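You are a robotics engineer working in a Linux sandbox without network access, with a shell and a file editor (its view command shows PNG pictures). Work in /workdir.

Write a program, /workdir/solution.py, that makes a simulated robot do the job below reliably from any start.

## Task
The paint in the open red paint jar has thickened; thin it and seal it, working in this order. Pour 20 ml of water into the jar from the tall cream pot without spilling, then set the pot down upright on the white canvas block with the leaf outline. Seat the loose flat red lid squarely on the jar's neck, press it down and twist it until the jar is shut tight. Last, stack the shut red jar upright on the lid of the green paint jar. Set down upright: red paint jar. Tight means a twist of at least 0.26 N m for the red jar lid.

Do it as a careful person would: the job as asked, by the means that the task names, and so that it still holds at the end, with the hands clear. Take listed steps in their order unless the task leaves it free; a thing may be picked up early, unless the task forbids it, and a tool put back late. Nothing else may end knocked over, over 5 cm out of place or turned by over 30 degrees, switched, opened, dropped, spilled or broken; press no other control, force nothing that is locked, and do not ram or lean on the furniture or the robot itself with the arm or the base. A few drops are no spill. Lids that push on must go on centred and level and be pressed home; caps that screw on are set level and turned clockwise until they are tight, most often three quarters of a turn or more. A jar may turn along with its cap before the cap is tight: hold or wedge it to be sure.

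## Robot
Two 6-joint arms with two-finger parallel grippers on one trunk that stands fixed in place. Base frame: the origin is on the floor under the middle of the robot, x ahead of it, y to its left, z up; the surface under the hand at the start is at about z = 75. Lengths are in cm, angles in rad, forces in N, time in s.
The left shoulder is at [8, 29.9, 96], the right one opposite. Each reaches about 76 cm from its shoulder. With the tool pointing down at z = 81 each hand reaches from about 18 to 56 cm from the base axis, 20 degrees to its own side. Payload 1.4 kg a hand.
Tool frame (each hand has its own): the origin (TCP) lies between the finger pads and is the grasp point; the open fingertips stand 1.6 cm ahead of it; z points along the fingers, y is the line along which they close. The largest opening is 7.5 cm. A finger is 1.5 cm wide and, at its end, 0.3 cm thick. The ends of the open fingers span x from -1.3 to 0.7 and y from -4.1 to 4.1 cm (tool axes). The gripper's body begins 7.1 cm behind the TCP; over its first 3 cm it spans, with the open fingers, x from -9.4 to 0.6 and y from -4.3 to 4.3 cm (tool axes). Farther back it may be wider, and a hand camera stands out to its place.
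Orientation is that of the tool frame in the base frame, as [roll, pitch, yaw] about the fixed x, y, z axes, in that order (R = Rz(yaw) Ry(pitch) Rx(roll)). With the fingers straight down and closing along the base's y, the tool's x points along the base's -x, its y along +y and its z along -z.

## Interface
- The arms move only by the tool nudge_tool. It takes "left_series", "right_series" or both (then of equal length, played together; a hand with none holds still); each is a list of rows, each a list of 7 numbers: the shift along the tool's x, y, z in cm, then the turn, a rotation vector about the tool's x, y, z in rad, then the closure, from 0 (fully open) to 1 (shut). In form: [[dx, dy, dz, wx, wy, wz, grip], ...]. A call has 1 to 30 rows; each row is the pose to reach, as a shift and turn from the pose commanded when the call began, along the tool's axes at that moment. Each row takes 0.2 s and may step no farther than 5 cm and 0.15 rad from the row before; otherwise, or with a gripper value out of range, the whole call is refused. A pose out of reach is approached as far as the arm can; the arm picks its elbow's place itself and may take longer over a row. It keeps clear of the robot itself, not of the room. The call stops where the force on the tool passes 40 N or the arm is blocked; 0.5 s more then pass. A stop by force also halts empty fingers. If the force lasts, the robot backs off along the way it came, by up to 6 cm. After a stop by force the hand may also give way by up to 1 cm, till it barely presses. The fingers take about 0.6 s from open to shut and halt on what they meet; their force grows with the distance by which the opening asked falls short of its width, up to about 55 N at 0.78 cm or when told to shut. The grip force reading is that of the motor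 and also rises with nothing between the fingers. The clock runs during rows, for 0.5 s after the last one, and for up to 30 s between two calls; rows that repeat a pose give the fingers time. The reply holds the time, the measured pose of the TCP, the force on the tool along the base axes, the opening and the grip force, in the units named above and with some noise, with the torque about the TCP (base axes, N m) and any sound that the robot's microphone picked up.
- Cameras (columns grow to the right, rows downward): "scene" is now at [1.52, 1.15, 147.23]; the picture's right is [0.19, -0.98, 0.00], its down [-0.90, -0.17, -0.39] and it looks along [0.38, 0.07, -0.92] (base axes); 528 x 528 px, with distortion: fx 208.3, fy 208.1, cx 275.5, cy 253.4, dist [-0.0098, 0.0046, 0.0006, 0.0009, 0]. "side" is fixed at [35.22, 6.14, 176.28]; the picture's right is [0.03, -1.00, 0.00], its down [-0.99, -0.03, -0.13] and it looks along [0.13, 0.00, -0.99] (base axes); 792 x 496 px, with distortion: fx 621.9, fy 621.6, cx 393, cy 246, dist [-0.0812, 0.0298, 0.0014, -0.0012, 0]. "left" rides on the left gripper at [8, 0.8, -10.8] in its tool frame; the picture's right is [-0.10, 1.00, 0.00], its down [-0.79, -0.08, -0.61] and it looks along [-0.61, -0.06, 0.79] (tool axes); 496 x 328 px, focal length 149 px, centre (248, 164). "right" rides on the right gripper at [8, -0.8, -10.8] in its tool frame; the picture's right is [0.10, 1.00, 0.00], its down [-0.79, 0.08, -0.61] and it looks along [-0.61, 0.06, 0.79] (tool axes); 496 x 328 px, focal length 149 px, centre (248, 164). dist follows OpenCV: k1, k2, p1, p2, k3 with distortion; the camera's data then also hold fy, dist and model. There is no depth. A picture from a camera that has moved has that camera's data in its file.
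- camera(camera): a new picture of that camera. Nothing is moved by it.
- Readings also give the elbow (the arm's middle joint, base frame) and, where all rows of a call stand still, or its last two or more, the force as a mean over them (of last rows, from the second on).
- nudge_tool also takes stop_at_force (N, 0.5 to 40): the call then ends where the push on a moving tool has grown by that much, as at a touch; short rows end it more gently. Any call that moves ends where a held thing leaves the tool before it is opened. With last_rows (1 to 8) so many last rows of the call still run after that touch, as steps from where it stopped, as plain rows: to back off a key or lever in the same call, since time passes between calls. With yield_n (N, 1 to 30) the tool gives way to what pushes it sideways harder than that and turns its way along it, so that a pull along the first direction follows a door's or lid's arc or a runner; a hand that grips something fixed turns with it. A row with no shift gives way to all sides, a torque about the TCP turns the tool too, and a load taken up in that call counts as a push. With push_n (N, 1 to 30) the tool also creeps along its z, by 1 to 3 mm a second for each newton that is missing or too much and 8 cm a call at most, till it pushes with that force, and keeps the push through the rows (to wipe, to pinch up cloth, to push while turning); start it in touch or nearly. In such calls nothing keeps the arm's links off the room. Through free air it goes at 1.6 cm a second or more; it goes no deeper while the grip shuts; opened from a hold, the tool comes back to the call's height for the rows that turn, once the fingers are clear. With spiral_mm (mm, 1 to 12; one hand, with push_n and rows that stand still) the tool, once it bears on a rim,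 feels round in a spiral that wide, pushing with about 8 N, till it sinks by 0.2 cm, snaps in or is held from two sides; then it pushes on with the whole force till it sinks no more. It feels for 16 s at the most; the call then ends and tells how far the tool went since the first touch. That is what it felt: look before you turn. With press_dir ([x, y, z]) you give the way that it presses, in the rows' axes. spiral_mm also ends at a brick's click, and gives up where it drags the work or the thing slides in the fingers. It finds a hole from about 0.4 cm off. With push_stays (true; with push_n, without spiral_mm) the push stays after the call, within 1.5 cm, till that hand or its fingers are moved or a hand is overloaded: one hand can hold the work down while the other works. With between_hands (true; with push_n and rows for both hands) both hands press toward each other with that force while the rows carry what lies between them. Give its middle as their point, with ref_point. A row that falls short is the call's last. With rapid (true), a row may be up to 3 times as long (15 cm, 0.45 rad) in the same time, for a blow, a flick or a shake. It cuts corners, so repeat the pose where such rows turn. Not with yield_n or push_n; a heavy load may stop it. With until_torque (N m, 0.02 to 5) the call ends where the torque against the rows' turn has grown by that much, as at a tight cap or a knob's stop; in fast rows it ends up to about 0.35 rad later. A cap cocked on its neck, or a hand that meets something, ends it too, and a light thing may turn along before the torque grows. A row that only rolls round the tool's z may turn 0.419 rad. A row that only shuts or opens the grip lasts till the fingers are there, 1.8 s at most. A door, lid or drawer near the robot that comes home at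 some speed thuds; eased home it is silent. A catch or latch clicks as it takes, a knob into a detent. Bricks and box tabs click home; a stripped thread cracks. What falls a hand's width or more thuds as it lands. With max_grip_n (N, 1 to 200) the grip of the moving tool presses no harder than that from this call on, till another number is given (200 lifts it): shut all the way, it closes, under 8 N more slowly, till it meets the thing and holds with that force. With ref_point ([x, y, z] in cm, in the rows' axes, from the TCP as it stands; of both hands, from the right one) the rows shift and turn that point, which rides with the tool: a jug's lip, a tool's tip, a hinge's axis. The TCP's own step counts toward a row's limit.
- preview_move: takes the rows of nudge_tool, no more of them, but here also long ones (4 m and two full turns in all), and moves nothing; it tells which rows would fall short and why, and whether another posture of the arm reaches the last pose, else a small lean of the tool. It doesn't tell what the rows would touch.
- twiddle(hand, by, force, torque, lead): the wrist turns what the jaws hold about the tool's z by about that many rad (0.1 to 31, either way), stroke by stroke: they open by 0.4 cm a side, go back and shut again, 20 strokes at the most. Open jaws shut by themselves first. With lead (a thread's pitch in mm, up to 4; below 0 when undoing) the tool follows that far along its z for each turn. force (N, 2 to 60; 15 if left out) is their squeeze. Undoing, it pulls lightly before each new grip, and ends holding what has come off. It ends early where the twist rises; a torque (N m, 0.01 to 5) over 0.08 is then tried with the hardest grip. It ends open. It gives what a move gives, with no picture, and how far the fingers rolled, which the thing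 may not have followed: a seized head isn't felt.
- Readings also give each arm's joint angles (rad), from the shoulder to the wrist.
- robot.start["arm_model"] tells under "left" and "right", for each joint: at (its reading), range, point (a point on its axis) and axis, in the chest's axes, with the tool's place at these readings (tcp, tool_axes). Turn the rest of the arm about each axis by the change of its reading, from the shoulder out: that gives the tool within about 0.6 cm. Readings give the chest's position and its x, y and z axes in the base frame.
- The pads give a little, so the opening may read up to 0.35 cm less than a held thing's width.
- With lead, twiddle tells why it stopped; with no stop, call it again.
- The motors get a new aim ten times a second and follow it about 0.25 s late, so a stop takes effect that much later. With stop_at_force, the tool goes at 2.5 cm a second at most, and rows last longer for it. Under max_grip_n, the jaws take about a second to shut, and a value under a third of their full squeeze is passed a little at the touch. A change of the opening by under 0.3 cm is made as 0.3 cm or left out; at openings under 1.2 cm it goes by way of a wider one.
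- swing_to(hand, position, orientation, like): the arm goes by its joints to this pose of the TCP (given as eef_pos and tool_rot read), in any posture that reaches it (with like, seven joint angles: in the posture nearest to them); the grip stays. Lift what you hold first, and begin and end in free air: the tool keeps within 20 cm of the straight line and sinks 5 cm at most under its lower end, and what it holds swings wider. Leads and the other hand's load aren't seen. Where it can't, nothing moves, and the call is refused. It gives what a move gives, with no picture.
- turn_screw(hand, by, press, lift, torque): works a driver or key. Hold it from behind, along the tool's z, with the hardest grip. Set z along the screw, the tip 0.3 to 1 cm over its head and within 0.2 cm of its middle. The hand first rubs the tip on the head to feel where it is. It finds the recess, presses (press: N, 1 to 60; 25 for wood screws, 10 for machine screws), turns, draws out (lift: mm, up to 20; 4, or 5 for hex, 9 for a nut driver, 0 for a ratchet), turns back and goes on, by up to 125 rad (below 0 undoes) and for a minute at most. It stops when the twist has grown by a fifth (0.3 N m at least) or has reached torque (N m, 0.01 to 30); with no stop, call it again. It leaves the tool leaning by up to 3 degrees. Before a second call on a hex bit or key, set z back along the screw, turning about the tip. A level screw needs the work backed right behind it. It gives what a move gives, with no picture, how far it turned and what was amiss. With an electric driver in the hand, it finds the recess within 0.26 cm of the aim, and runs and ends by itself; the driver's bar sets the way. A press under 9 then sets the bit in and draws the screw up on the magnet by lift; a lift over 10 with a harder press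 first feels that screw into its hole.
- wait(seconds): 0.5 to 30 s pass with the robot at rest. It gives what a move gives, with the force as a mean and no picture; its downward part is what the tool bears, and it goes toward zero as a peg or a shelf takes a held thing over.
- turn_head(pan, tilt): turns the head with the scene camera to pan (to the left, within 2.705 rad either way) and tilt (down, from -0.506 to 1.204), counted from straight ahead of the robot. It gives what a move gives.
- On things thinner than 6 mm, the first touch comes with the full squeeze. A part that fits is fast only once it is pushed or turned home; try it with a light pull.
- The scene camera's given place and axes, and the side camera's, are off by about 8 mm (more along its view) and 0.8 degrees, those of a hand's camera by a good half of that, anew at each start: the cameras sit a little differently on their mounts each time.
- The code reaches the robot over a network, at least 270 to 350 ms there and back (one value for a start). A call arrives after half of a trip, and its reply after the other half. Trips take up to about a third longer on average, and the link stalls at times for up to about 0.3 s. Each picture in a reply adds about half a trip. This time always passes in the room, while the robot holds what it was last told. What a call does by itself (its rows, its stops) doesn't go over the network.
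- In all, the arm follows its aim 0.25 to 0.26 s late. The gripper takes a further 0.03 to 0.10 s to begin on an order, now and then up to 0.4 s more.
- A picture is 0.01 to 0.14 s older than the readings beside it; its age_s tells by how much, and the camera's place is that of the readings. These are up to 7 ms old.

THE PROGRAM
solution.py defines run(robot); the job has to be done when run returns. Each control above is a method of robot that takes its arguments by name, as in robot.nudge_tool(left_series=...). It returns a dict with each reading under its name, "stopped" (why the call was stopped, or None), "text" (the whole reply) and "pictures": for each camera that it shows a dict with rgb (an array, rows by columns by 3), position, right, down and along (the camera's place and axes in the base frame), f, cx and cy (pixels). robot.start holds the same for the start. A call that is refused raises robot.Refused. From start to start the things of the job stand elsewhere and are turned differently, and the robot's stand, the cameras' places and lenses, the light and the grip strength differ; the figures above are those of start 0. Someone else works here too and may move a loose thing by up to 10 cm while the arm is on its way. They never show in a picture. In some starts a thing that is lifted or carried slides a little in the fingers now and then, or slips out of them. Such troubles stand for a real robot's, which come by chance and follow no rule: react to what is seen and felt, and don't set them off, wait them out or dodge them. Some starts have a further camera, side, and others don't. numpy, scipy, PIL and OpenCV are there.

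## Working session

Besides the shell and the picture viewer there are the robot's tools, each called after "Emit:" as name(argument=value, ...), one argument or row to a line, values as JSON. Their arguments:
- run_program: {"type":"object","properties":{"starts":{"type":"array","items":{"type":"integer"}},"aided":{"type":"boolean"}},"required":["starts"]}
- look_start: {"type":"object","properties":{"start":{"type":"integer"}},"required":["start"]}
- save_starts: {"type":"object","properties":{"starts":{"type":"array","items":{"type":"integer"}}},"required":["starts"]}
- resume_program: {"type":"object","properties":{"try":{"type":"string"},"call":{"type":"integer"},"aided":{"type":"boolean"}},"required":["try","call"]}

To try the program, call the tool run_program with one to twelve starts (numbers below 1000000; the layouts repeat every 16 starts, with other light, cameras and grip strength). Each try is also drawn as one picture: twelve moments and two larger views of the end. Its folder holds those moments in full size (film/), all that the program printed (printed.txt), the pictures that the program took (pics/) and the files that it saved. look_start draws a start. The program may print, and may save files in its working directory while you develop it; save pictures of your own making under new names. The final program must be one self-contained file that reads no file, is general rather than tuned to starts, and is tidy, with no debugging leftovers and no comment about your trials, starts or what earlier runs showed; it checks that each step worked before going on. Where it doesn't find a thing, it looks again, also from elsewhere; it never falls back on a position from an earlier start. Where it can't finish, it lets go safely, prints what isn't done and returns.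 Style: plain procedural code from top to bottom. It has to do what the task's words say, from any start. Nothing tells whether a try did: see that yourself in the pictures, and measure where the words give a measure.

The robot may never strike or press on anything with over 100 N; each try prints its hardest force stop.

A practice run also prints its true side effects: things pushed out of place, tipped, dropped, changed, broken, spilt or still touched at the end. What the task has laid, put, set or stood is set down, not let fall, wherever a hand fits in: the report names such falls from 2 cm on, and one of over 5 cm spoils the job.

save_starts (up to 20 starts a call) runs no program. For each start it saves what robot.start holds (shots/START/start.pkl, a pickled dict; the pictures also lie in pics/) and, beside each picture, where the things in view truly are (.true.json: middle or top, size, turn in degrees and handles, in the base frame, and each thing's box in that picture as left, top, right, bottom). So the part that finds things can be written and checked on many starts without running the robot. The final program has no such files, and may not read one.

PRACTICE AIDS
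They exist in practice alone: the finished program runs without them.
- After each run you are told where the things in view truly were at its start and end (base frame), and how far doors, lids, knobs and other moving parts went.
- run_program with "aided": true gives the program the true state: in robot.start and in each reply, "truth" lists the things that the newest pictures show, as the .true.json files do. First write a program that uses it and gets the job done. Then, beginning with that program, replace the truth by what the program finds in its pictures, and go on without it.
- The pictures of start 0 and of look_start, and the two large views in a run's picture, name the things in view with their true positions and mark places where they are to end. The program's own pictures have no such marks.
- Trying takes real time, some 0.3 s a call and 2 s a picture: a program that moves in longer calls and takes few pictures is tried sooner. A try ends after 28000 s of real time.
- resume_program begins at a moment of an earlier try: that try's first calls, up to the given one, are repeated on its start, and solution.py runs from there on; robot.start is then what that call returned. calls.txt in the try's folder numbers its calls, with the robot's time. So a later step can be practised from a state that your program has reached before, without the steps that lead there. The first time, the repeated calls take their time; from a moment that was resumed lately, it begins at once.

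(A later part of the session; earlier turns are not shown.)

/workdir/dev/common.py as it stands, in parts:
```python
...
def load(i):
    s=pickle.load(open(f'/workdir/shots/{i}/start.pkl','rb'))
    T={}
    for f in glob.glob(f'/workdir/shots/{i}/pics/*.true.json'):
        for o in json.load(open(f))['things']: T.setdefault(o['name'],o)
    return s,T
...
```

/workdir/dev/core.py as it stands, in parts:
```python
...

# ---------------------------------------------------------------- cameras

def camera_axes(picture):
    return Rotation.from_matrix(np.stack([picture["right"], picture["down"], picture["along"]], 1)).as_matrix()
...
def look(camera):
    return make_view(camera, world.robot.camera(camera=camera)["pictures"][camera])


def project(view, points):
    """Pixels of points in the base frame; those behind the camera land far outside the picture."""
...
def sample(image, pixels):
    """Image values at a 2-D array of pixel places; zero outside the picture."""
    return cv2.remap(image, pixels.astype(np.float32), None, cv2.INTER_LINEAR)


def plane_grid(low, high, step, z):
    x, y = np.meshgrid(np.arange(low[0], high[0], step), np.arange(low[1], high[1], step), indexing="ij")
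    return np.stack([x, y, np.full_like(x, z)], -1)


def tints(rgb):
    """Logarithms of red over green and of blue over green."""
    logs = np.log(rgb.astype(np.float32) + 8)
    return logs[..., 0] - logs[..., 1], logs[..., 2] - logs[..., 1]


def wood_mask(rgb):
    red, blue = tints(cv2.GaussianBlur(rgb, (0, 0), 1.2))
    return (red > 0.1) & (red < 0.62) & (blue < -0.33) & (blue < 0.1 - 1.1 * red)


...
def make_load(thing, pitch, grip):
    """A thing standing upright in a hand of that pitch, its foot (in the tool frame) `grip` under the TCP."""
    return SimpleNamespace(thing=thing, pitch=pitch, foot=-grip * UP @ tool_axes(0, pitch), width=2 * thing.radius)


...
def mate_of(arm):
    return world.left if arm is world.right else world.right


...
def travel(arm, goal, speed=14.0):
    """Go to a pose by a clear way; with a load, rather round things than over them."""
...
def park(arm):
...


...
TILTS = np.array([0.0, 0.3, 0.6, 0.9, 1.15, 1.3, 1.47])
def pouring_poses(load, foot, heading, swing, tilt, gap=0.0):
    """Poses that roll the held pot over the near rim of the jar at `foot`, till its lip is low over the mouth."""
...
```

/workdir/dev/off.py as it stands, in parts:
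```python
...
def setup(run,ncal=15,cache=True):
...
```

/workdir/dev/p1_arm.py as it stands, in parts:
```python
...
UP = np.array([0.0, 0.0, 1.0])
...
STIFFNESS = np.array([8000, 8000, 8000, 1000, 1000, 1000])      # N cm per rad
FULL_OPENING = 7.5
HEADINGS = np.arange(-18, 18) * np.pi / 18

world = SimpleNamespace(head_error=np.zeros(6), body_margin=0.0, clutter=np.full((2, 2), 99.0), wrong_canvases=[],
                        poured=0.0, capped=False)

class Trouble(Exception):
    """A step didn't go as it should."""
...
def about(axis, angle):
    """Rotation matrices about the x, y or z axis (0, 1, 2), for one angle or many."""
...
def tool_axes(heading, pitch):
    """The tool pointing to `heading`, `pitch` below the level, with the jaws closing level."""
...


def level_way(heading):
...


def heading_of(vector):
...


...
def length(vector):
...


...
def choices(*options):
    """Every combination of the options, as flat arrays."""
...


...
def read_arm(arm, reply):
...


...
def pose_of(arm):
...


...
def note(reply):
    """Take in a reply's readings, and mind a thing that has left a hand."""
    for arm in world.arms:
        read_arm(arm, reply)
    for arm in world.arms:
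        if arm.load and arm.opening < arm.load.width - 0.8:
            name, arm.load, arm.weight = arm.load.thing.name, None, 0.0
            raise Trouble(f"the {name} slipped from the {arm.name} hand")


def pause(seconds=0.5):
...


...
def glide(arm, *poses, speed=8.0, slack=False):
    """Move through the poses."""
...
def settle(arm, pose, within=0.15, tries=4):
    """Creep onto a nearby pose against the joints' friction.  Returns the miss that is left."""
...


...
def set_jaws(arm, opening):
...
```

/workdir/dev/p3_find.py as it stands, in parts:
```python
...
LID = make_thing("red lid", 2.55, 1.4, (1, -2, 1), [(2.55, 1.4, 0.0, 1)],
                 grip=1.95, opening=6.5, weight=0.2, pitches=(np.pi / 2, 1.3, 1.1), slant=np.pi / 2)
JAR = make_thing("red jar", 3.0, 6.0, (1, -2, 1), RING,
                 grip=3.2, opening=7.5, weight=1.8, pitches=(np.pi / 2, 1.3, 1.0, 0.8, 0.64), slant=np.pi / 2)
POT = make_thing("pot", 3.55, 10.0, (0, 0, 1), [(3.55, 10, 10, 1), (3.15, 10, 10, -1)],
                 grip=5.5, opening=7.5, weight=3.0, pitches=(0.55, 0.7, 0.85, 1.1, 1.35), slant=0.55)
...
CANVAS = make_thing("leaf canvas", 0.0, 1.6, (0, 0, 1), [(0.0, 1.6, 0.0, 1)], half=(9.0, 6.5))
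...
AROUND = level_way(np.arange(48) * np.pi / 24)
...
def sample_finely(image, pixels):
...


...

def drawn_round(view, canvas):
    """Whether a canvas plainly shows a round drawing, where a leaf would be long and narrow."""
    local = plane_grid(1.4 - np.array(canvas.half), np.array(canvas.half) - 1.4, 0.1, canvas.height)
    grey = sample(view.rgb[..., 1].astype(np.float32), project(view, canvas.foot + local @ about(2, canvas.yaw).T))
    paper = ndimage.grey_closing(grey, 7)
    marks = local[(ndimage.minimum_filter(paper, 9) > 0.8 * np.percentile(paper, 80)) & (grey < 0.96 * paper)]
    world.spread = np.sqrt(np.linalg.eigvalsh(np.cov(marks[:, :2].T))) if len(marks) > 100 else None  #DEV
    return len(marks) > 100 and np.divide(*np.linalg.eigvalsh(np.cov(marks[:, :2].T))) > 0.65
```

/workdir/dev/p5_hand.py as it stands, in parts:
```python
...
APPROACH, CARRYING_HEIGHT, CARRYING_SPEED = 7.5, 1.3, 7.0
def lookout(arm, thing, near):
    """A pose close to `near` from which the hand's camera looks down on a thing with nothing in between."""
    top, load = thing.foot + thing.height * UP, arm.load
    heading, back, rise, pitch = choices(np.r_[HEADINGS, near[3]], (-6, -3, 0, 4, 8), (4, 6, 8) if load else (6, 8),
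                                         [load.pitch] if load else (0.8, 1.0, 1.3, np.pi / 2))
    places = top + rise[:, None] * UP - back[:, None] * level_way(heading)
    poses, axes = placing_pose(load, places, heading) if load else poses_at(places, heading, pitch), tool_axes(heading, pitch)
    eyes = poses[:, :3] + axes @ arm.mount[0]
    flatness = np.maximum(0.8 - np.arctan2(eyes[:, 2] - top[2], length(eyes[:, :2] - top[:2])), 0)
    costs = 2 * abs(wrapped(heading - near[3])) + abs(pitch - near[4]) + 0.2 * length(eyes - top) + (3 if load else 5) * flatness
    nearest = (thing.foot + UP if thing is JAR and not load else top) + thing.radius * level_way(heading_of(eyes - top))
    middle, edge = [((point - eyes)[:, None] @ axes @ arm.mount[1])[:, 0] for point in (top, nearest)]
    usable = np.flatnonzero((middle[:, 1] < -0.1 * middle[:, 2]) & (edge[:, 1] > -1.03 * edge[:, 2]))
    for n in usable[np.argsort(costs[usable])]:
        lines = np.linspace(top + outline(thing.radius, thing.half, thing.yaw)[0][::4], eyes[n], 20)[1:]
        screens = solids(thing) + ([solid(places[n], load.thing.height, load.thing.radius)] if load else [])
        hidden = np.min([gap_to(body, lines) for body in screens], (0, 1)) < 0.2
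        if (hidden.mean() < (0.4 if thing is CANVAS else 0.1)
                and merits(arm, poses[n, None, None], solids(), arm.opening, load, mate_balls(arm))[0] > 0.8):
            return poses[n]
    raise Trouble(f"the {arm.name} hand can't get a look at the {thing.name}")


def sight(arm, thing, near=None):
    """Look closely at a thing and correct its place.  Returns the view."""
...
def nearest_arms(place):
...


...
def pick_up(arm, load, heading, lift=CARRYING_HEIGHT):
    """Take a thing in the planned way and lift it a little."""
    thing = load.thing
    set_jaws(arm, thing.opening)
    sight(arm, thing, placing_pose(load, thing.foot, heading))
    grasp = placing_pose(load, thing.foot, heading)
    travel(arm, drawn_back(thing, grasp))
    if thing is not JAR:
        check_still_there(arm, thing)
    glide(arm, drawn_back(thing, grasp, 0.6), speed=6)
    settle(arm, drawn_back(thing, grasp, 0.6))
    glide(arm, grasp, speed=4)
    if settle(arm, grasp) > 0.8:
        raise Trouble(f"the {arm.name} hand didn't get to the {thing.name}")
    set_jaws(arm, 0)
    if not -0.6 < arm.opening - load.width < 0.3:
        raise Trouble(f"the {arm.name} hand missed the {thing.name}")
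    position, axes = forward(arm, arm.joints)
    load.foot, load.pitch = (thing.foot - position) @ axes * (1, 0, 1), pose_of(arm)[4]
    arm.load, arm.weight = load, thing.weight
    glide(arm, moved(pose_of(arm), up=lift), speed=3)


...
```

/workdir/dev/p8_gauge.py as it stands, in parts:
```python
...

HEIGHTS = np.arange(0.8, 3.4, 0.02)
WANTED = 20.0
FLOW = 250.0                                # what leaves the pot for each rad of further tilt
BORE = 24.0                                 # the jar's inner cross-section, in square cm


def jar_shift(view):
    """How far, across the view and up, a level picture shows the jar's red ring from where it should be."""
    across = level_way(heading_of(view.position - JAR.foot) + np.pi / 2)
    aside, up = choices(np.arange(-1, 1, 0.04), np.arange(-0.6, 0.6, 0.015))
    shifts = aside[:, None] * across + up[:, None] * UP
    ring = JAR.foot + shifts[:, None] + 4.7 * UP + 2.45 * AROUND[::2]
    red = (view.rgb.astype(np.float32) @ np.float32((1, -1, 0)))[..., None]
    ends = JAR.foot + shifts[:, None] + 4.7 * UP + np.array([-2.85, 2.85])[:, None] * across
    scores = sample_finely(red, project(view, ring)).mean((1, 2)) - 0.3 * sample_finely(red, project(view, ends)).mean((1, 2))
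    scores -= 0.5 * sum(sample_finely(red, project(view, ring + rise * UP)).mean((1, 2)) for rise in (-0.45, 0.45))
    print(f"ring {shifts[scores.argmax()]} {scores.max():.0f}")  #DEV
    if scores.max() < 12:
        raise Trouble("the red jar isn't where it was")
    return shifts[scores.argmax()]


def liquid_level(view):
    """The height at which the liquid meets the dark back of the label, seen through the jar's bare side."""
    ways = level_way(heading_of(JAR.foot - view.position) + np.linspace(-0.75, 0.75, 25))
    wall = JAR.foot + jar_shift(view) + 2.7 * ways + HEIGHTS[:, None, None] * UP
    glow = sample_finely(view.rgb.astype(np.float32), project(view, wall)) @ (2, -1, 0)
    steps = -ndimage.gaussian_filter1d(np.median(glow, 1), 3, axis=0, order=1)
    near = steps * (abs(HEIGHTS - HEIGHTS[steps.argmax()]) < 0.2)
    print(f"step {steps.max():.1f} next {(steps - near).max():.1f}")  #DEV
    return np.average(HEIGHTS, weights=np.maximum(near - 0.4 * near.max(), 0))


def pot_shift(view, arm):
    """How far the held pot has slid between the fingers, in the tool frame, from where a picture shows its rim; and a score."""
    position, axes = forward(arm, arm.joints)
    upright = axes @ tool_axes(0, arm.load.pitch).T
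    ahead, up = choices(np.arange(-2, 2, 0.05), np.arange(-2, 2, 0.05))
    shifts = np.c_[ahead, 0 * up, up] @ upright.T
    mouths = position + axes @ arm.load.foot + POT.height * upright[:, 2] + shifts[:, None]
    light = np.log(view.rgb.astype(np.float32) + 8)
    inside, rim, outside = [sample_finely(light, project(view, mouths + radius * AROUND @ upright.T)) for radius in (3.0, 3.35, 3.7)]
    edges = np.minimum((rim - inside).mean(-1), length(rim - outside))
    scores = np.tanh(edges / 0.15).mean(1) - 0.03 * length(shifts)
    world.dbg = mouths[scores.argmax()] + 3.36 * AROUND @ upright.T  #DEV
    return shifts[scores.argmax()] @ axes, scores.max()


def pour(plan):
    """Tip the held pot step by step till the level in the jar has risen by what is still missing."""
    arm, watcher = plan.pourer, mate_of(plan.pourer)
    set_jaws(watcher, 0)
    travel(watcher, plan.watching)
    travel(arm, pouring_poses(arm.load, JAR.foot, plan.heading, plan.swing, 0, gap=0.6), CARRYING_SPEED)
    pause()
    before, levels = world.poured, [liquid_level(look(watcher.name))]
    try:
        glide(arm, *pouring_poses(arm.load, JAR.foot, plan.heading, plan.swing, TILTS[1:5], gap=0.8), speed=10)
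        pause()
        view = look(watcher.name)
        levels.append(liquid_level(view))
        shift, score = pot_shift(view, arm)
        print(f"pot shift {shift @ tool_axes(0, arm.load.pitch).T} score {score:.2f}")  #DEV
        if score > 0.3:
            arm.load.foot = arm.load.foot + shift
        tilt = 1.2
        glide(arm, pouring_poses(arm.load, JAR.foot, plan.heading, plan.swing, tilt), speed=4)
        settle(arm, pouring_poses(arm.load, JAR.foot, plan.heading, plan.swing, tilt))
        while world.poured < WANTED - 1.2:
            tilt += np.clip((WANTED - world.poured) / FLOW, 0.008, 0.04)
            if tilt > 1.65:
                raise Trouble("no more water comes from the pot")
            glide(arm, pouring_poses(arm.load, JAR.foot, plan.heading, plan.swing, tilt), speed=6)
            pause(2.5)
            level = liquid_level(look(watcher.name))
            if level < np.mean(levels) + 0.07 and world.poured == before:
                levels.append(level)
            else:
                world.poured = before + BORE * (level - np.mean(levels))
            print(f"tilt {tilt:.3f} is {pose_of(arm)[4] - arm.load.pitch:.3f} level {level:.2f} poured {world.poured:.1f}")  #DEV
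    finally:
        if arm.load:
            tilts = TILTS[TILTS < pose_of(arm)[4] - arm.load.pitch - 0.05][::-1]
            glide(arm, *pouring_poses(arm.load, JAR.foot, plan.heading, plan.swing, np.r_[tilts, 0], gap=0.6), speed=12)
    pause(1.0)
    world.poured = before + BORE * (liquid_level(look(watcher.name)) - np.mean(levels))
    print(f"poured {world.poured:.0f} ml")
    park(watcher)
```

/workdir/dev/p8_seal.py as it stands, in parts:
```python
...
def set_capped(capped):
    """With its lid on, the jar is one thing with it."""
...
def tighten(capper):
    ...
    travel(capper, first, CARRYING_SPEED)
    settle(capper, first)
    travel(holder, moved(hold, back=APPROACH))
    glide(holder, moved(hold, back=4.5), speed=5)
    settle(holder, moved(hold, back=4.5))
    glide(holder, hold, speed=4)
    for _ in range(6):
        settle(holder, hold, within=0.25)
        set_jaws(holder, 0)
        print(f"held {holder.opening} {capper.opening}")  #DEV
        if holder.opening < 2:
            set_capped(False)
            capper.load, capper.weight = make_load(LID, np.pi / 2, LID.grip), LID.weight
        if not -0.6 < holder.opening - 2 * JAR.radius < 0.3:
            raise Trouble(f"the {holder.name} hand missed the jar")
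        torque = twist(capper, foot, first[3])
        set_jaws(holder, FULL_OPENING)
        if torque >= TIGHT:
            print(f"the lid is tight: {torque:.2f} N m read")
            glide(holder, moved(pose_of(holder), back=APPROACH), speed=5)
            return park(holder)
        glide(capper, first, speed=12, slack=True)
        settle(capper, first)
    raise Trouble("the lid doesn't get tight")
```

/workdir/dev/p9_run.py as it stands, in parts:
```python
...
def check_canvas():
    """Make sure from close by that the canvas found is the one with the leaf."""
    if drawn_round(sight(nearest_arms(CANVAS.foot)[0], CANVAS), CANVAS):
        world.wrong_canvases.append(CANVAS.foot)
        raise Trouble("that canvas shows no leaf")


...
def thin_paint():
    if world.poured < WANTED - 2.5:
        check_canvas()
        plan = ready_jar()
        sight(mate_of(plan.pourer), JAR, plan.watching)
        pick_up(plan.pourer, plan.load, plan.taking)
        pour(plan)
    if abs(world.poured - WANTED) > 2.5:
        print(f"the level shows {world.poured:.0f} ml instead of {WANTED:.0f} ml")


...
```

```bash
cd /workdir/dev; python3 - <<'E'
s=open('p8_gauge.py').read()
a=s.index('HEIGHTS ='); b=s.index('def pot_shift')
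s=s[:a]+'''HEIGHTS = np.arange(0.8, 3.4, 0.02)
WANTED = 20.0
FLOW = 300.0                                # the most that leaves the pot for each rad of further tilt
BORE = 24.0                                 # the jar's inner cross-section, in square cm


def jar_shift(view):
    """How far, across the view and up, a level picture shows the jar's red ring and paint from where they should be."""
    across = level_way(heading_of(view.position - JAR.foot) + np.pi / 2)
    aside, up = choices(np.arange(-4, 4, 0.06), np.arange(-0.7, 0.7, 0.02))
    feet = JAR.foot + aside[:, None] * across + up[:, None] * UP
    ends = np.array([-2.85, 2.85, -2.25, 2.25])[:, None] * across
    points = np.r_[ends * 1.08 + 1.2 * UP, np.r_[ends, 2.45 * AROUND[::2]] + 4.7 * UP]
    over, red, under = [sample(tints(view.rgb)[0], project(view, feet[:, None] + points + rise * UP)) for rise in (0.45, 0, -0.45)]
    ridges = red - np.maximum(over, under)
    scores = ridges[:, 8:].mean(1) + np.c_[red[:, :4], np.maximum(ridges[:, 4:8], 0)] @ np.tile((-0.2, -0.2, 0.2, 0.2), 2)
    n = scores.argmax()
    print(f"ring {aside[n]:.2f} {up[n]:.2f} {ridges[n, 8:].mean():.2f} {scores[n]:.2f}")  #DEV
    if abs(aside[n]) > 1.1 or ridges[n, 8:].mean() < 0.08:
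        raise Trouble("the red jar isn't where it was")
    return feet[n] - JAR.foot


def watch(arm, shift):
    """A picture by the watching hand, placed so that it shows the jar where the pouring hand found it."""
    view = look(arm.name)
    view.position = view.position - shift
    return view


def liquid_level(view):
    """The height at which the liquid meets the dark back of the label, seen through the jar's bare side."""
    ways = level_way(heading_of(JAR.foot - view.position) + np.linspace(-0.75, 0.75, 25))
    wall = JAR.foot + 2.7 * ways + HEIGHTS[:, None, None] * UP
    glow = sample_finely(view.rgb.astype(np.float32), project(view, wall)) @ (2, -1, 0)
    steps = -ndimage.gaussian_filter1d(np.median(glow, 1), 3, axis=0, order=1)
    near = steps * (abs(HEIGHTS - HEIGHTS[steps.argmax()]) < 0.2)
    print(f"step {steps.max():.1f} next {(steps - near).max():.1f}")  #DEV
    return np.average(HEIGHTS, weights=np.maximum(near - 0.4 * near.max(), 0))


def gauge(view):
    """Reckon what has been poured from how far the level has risen."""
    level = liquid_level(view)
    if not world.levels or level < np.mean(world.levels) + 0.05:
        world.levels.append(level)
    world.poured = BORE * (level - np.mean(world.levels))
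    print(f"level {level:.2f} poured {world.poured:.1f}")  #DEV


'''+s[b:]
a=s.index('def pour(')
s=s[:a]+'''def pour(plan):
    """Tip the held pot step by step till the level in the jar has risen by 20 ml."""
    arm, watcher = plan.pourer, mate_of(plan.pourer)
    path = (JAR.foot, plan.heading, plan.swing)
    travel(arm, pouring_poses(arm.load, *path, 0, gap=0.6), CARRYING_SPEED)
    set_jaws(watcher, 0)
    travel(watcher, plan.watching)
    pause(1.0)
    shift = jar_shift(look(watcher.name))
    try:
        glide(arm, *pouring_poses(arm.load, *path, TILTS[1:5], gap=0.8), speed=10)
        pause()
        view = watch(watcher, shift)
        gauge(view)
        slid, score = pot_shift(view, arm)
        print(f"pot shift {slid @ tool_axes(0, arm.load.pitch).T} score {score:.2f}")  #DEV
        if score > 0.3 and length(slid) > 0.5:
            arm.load.foot = arm.load.foot + slid
        tilt = 1.19
        glide(arm, pouring_poses(arm.load, *path, tilt), speed=4)
        settle(arm, pouring_poses(arm.load, *path, tilt))
        while world.poured < WANTED - 1.5:
            tilt += np.clip((WANTED - 0.5 - world.poured) / FLOW, 0.006, 0.04)
            if tilt > 1.65:
                raise Trouble("no more water comes from the pot")
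            glide(arm, pouring_poses(arm.load, *path, tilt), speed=6)
            pause(2.5)
            print(f"tilt {tilt:.3f} is {pose_of(arm)[4] - arm.load.pitch:.3f}", end=" ")  #DEV
            gauge(watch(watcher, shift))
    finally:
        if arm.load:
            tilts = TILTS[TILTS < pose_of(arm)[4] - arm.load.pitch - 0.05][::-1]
            glide(arm, *pouring_poses(arm.load, *path, np.r_[tilts, 0], gap=0.6), speed=12)
    gauge(watch(watcher, shift))
    print(f"poured {world.poured:.0f} ml")
    park(watcher)
'''
s=s.replace('''    print(f"step {steps.max():.1f} next {(steps - near).max():.1f}")  #DEV''','''    print(f"({steps.max():.1f}/{(steps - near).max():.1f})", end=" ")  #DEV''')
open('p8_gauge.py','w').write(s)

s=open('p1_arm.py').read()
s=s.replace("poured=0.0, capped=False)","levels=[], poured=0.0, capped=False)")
s=s.replace("if arm.load and arm.opening < arm.load.width - 0.8:","if arm.load and arm.opening < arm.load.width - SQUEEZE + 0.2:")
s=s.replace("FULL_OPENING = 7.5\n","FULL_OPENING = 7.5\nSQUEEZE = 0.75                              # a firm grip, yet no snapping shut that would flick a slipping thing over\n")
s=s.replace('''

# ---------------------------------------------------------------- cameras''','''

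def grip(arm, width):
    """Close the jaws on something of that width.  Returns whether they have it."""
    set_jaws(arm, width - SQUEEZE)
    return 0.2 - SQUEEZE < arm.opening - width < 0.3


# ---------------------------------------------------------------- cameras''') if False else s
s=s.rstrip('\n')+'''


def grip(arm, width):
    """Close the jaws on something of that width.  Returns whether they have it."""
    set_jaws(arm, width - SQUEEZE)
    return 0.2 - SQUEEZE < arm.opening - width < 0.3


'''
open('p1_arm.py','w').write(s)

s=open('p5_hand.py').read()
s=s.replace('''    set_jaws(arm, 0)
    if not -0.6 < arm.opening - load.width < 0.3:
''','''    if not grip(arm, load.width):
''')
s=s.replace('''    top, load = thing.foot + thing.height * UP, arm.load
''','''    top, load, spread = thing.foot + thing.height * UP, arm.load, np.hypot(*thing.half)
''')
s=s.replace("places = top + rise[:, None] * UP -","places = top + (rise[:, None] + spread) * UP -")
s=s.replace("else top) + thing.radius * level_way(heading_of(eyes - top))","else top) + (thing.radius + spread) * level_way(heading_of(eyes - top))")
s=s.replace("(middle[:, 1] < -0.1 * middle[:, 2])","(middle[:, 1] < -(0.1 + 0.02 * spread) * middle[:, 2])")
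open('p5_hand.py','w').write(s)

s=open('p8_seal.py').read()
s=s.replace('''        set_jaws(holder, 0)
        print(f"held {holder.opening} {capper.opening}")  #DEV
        if holder.opening < 2:
            set_capped(False)
            capper.load, capper.weight = make_load(LID, np.pi / 2, LID.grip), LID.weight
        if not -0.6 < holder.opening - 2 * JAR.radius < 0.3:
            raise Trouble(f"the {holder.name} hand missed the jar")
''','''        if not grip(holder, 2 * JAR.radius):
            if holder.opening < 2 * JAR.radius:
                set_capped(False)
                capper.load, capper.weight = make_load(LID, np.pi / 2, LID.grip), LID.weight
            raise Trouble(f"the {holder.name} hand missed the jar")
''')
open('p8_seal.py','w').write(s)

s=open('p9_run.py').read()
s=s.replace("sight(mate_of(plan.pourer), JAR, plan.watching)","sight(plan.pourer, JAR)")
s=s.replace("if drawn_round(sight(nearest_arms(CANVAS.foot)[0], CANVAS), CANVAS):","if not may_show_leaf(sight(nearest_arms(CANVAS.foot)[0], CANVAS), CANVAS):")
open('p9_run.py','w').write(s)

s=open('p3_find.py').read()
a=s.index('def drawn_round')
s=s[:a]+'''def may_show_leaf(view, canvas):
    """False if a canvas isn't mostly blank, or plainly shows a round drawing where a leaf would be long and narrow."""
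    local = plane_grid(1.4 - np.array(canvas.half), np.array(canvas.half) - 1.4, 0.1, canvas.height)
    rgb = sample(view.rgb, project(view, canvas.foot + local @ about(2, canvas.yaw).T))
    grey = rgb[..., 1].astype(np.float32)
    paper = ndimage.grey_closing(grey, 7)
    blank = ndimage.minimum_filter(paper, 9) > 0.7 * np.percentile(paper, 80)
    marks = local[blank & (grey < 0.96 * paper)]
    roundness = np.divide(*np.linalg.eigvalsh(np.cov(marks[:, :2].T))) if len(marks) > 100 else 0
    print(f"canvas wood {wood_mask(rgb).mean():.2f} blank {blank.mean():.2f} marks {len(marks)} round {roundness:.2f}")  #DEV
    return wood_mask(rgb).mean() < 0.25 and (roundness < 0.62 or blank.mean() < 0.9)


'''
open('p3_find.py','w').write(s)
E
./build.sh core; cat > t41.py <<'E'
from off import *
for run,lo,hi,foot,arm in(('036_start100',376,392,(35.87,7.96,75),'left'),('036_start96',100,125,(38.06,4.34,75),'left'),('034_start103',104,136,(42.16,-10,75),'left')):
    D,V,T=setup(run); W=[v for v in V if lo<=v.call<=hi and v.camera==arm]; JAR.foot=foot=np.array(foot); print(run)
    s=jar_shift(W[0]); [jar_shift(v) for v in W[1::2]]
    a=world.right; a.load=make_load(POT,.7 if '103' in run else .55,5.5)
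    for v in W[1:3]:
        v.position=v.position-s; read_arm(a,D['log'][v.call-2]['reply']); sl,sc=pot_shift(v,a); print('  pot',sl@tool_axes(0,a.load.pitch).T,sc)
    v=W[0]; across = level_way(heading_of(v.position - foot) + np.pi / 2); ok=0
    import builtins; p=builtins.print; builtins.print=lambda *a:0
    for d in(-8,-5,-3,-2,2,3,5,8):
        for e in (-4,0,4):
            JAR.foot=foot+d*across+e*np.cross(across,UP)
            try: jar_shift(v); p('   accepted',d,e)
            except Trouble: pass
    builtins.print=p
E
python3 t41.py
```

```text
036_start100
ring 0.20 -0.42 0.28 0.45
ring 0.14 -0.42 0.25 0.42
ring 0.14 -0.46 0.20 0.35
  pot [-0.45 -0.   -0.15] 0.6217105407056339
  pot [0.05 0.   0.2 ] 0.48396045860602227
036_start96
ring 0.26 -0.20 0.63 1.02
ring 0.20 -0.24 0.61 1.03
ring 0.20 -0.20 0.59 0.99
ring 0.02 -0.18 0.60 0.99
ring 0.08 -0.18 0.70 1.09
  pot [-0.3  -0.    0.05] 0.31179885677866465
  pot [-0.7  -0.   -0.05] 0.5209932224785422
034_start103
ring 0.38 0.20 0.46 0.77
ring 0.38 0.22 0.44 0.74
ring 0.50 0.18 0.42 0.76
ring 0.38 0.20 0.41 0.57
ring 0.14 0.18 0.37 0.55
  pot [0.   0.   0.15] 0.40173036026954645
  pot [0.   0.   0.15] 0.42384830284118646
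   accepted 2 4
```

```bash
cd /workdir/dev; wc -l p*.py x0.py; cat build.sh; cat x0.py
```

```text
  301 p1_arm.py
  170 p2_cam.py
   85 p3_find.py
  152 p4_plan.py
  180 p5_hand.py
  166 p6_survey.py
   79 p7_pour.py
  105 p8_gauge.py
  155 p8_seal.py
  135 p9_run.py
   18 x0.py
 1546 total
#!/bin/bash
# build.sh [experiment.py]  -> dev build ; build.sh final -> clean build ; build.sh core -> only core.py
cd /workdir/dev; cat p[0-9]_*.py > core.py
if [ "$1" = core ]; then exit; fi
if [ "$1" = final ]; then grep -v '#DEV' core.py > ../solution.py; else cat core.py $1 devwrap.py > ../solution.py; fi
python3 -m py_compile ../solution.py; rm -rf ../__pycache__

for _t,_n in zip(THINGS,('red jar lid','red paint jar','brush pot','green paint jar','leaf canvas block')): _t.tname=_n
def foot(n):
    o=world.robot.truth[n]; return at_height(o['centre'],o['foot_top_z'][0])
def tr(*things):
    T=world.robot.truth
    if T: print('   ',*[f"{t.name} {T[t.tname]['centre']} y{T[t.tname]['yaw']:.0f} t{T[t.tname]['tilt']} "+str({k:v for k,v in T[t.tname].items() if k not in('size','box','name','centre','yaw','tilt','foot_top_z')} or '') for t in things if t.tname in T])
def st(a,tag=''):
    p,R=forward(a,a.joints); print(tag,a.name[0],pose_of(a),'roll %.3f'%R[2,1],'F',a.force,'T',a.torque,'w',a.opening)
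def dump(plan):
    """practice only: empty the pot onto the table, so that the spill report tells what was left"""
    R=plan.pourer; park(mate_of(R))
    for f in sorted(bare_spots(JAR,2),key=lambda f:length(f-at_height(pose_of(R),75))):
        if length(f-JAR.foot)<9: continue
        H,S=choices(HEADINGS,(-.8,0,.8)); T=np.r_[TILTS,1.7]
        m=merits(R,pouring_poses(R.load,f,H[:,None],S[:,None],T),solids(POT),7,R.load)
        if m.max()>0:
            P=pouring_poses(R.load,f,H[m.argmax()],S[m.argmax()],T); travel(R,P[0]); glide(R,*P[1:],speed=14); pause(4); return
```

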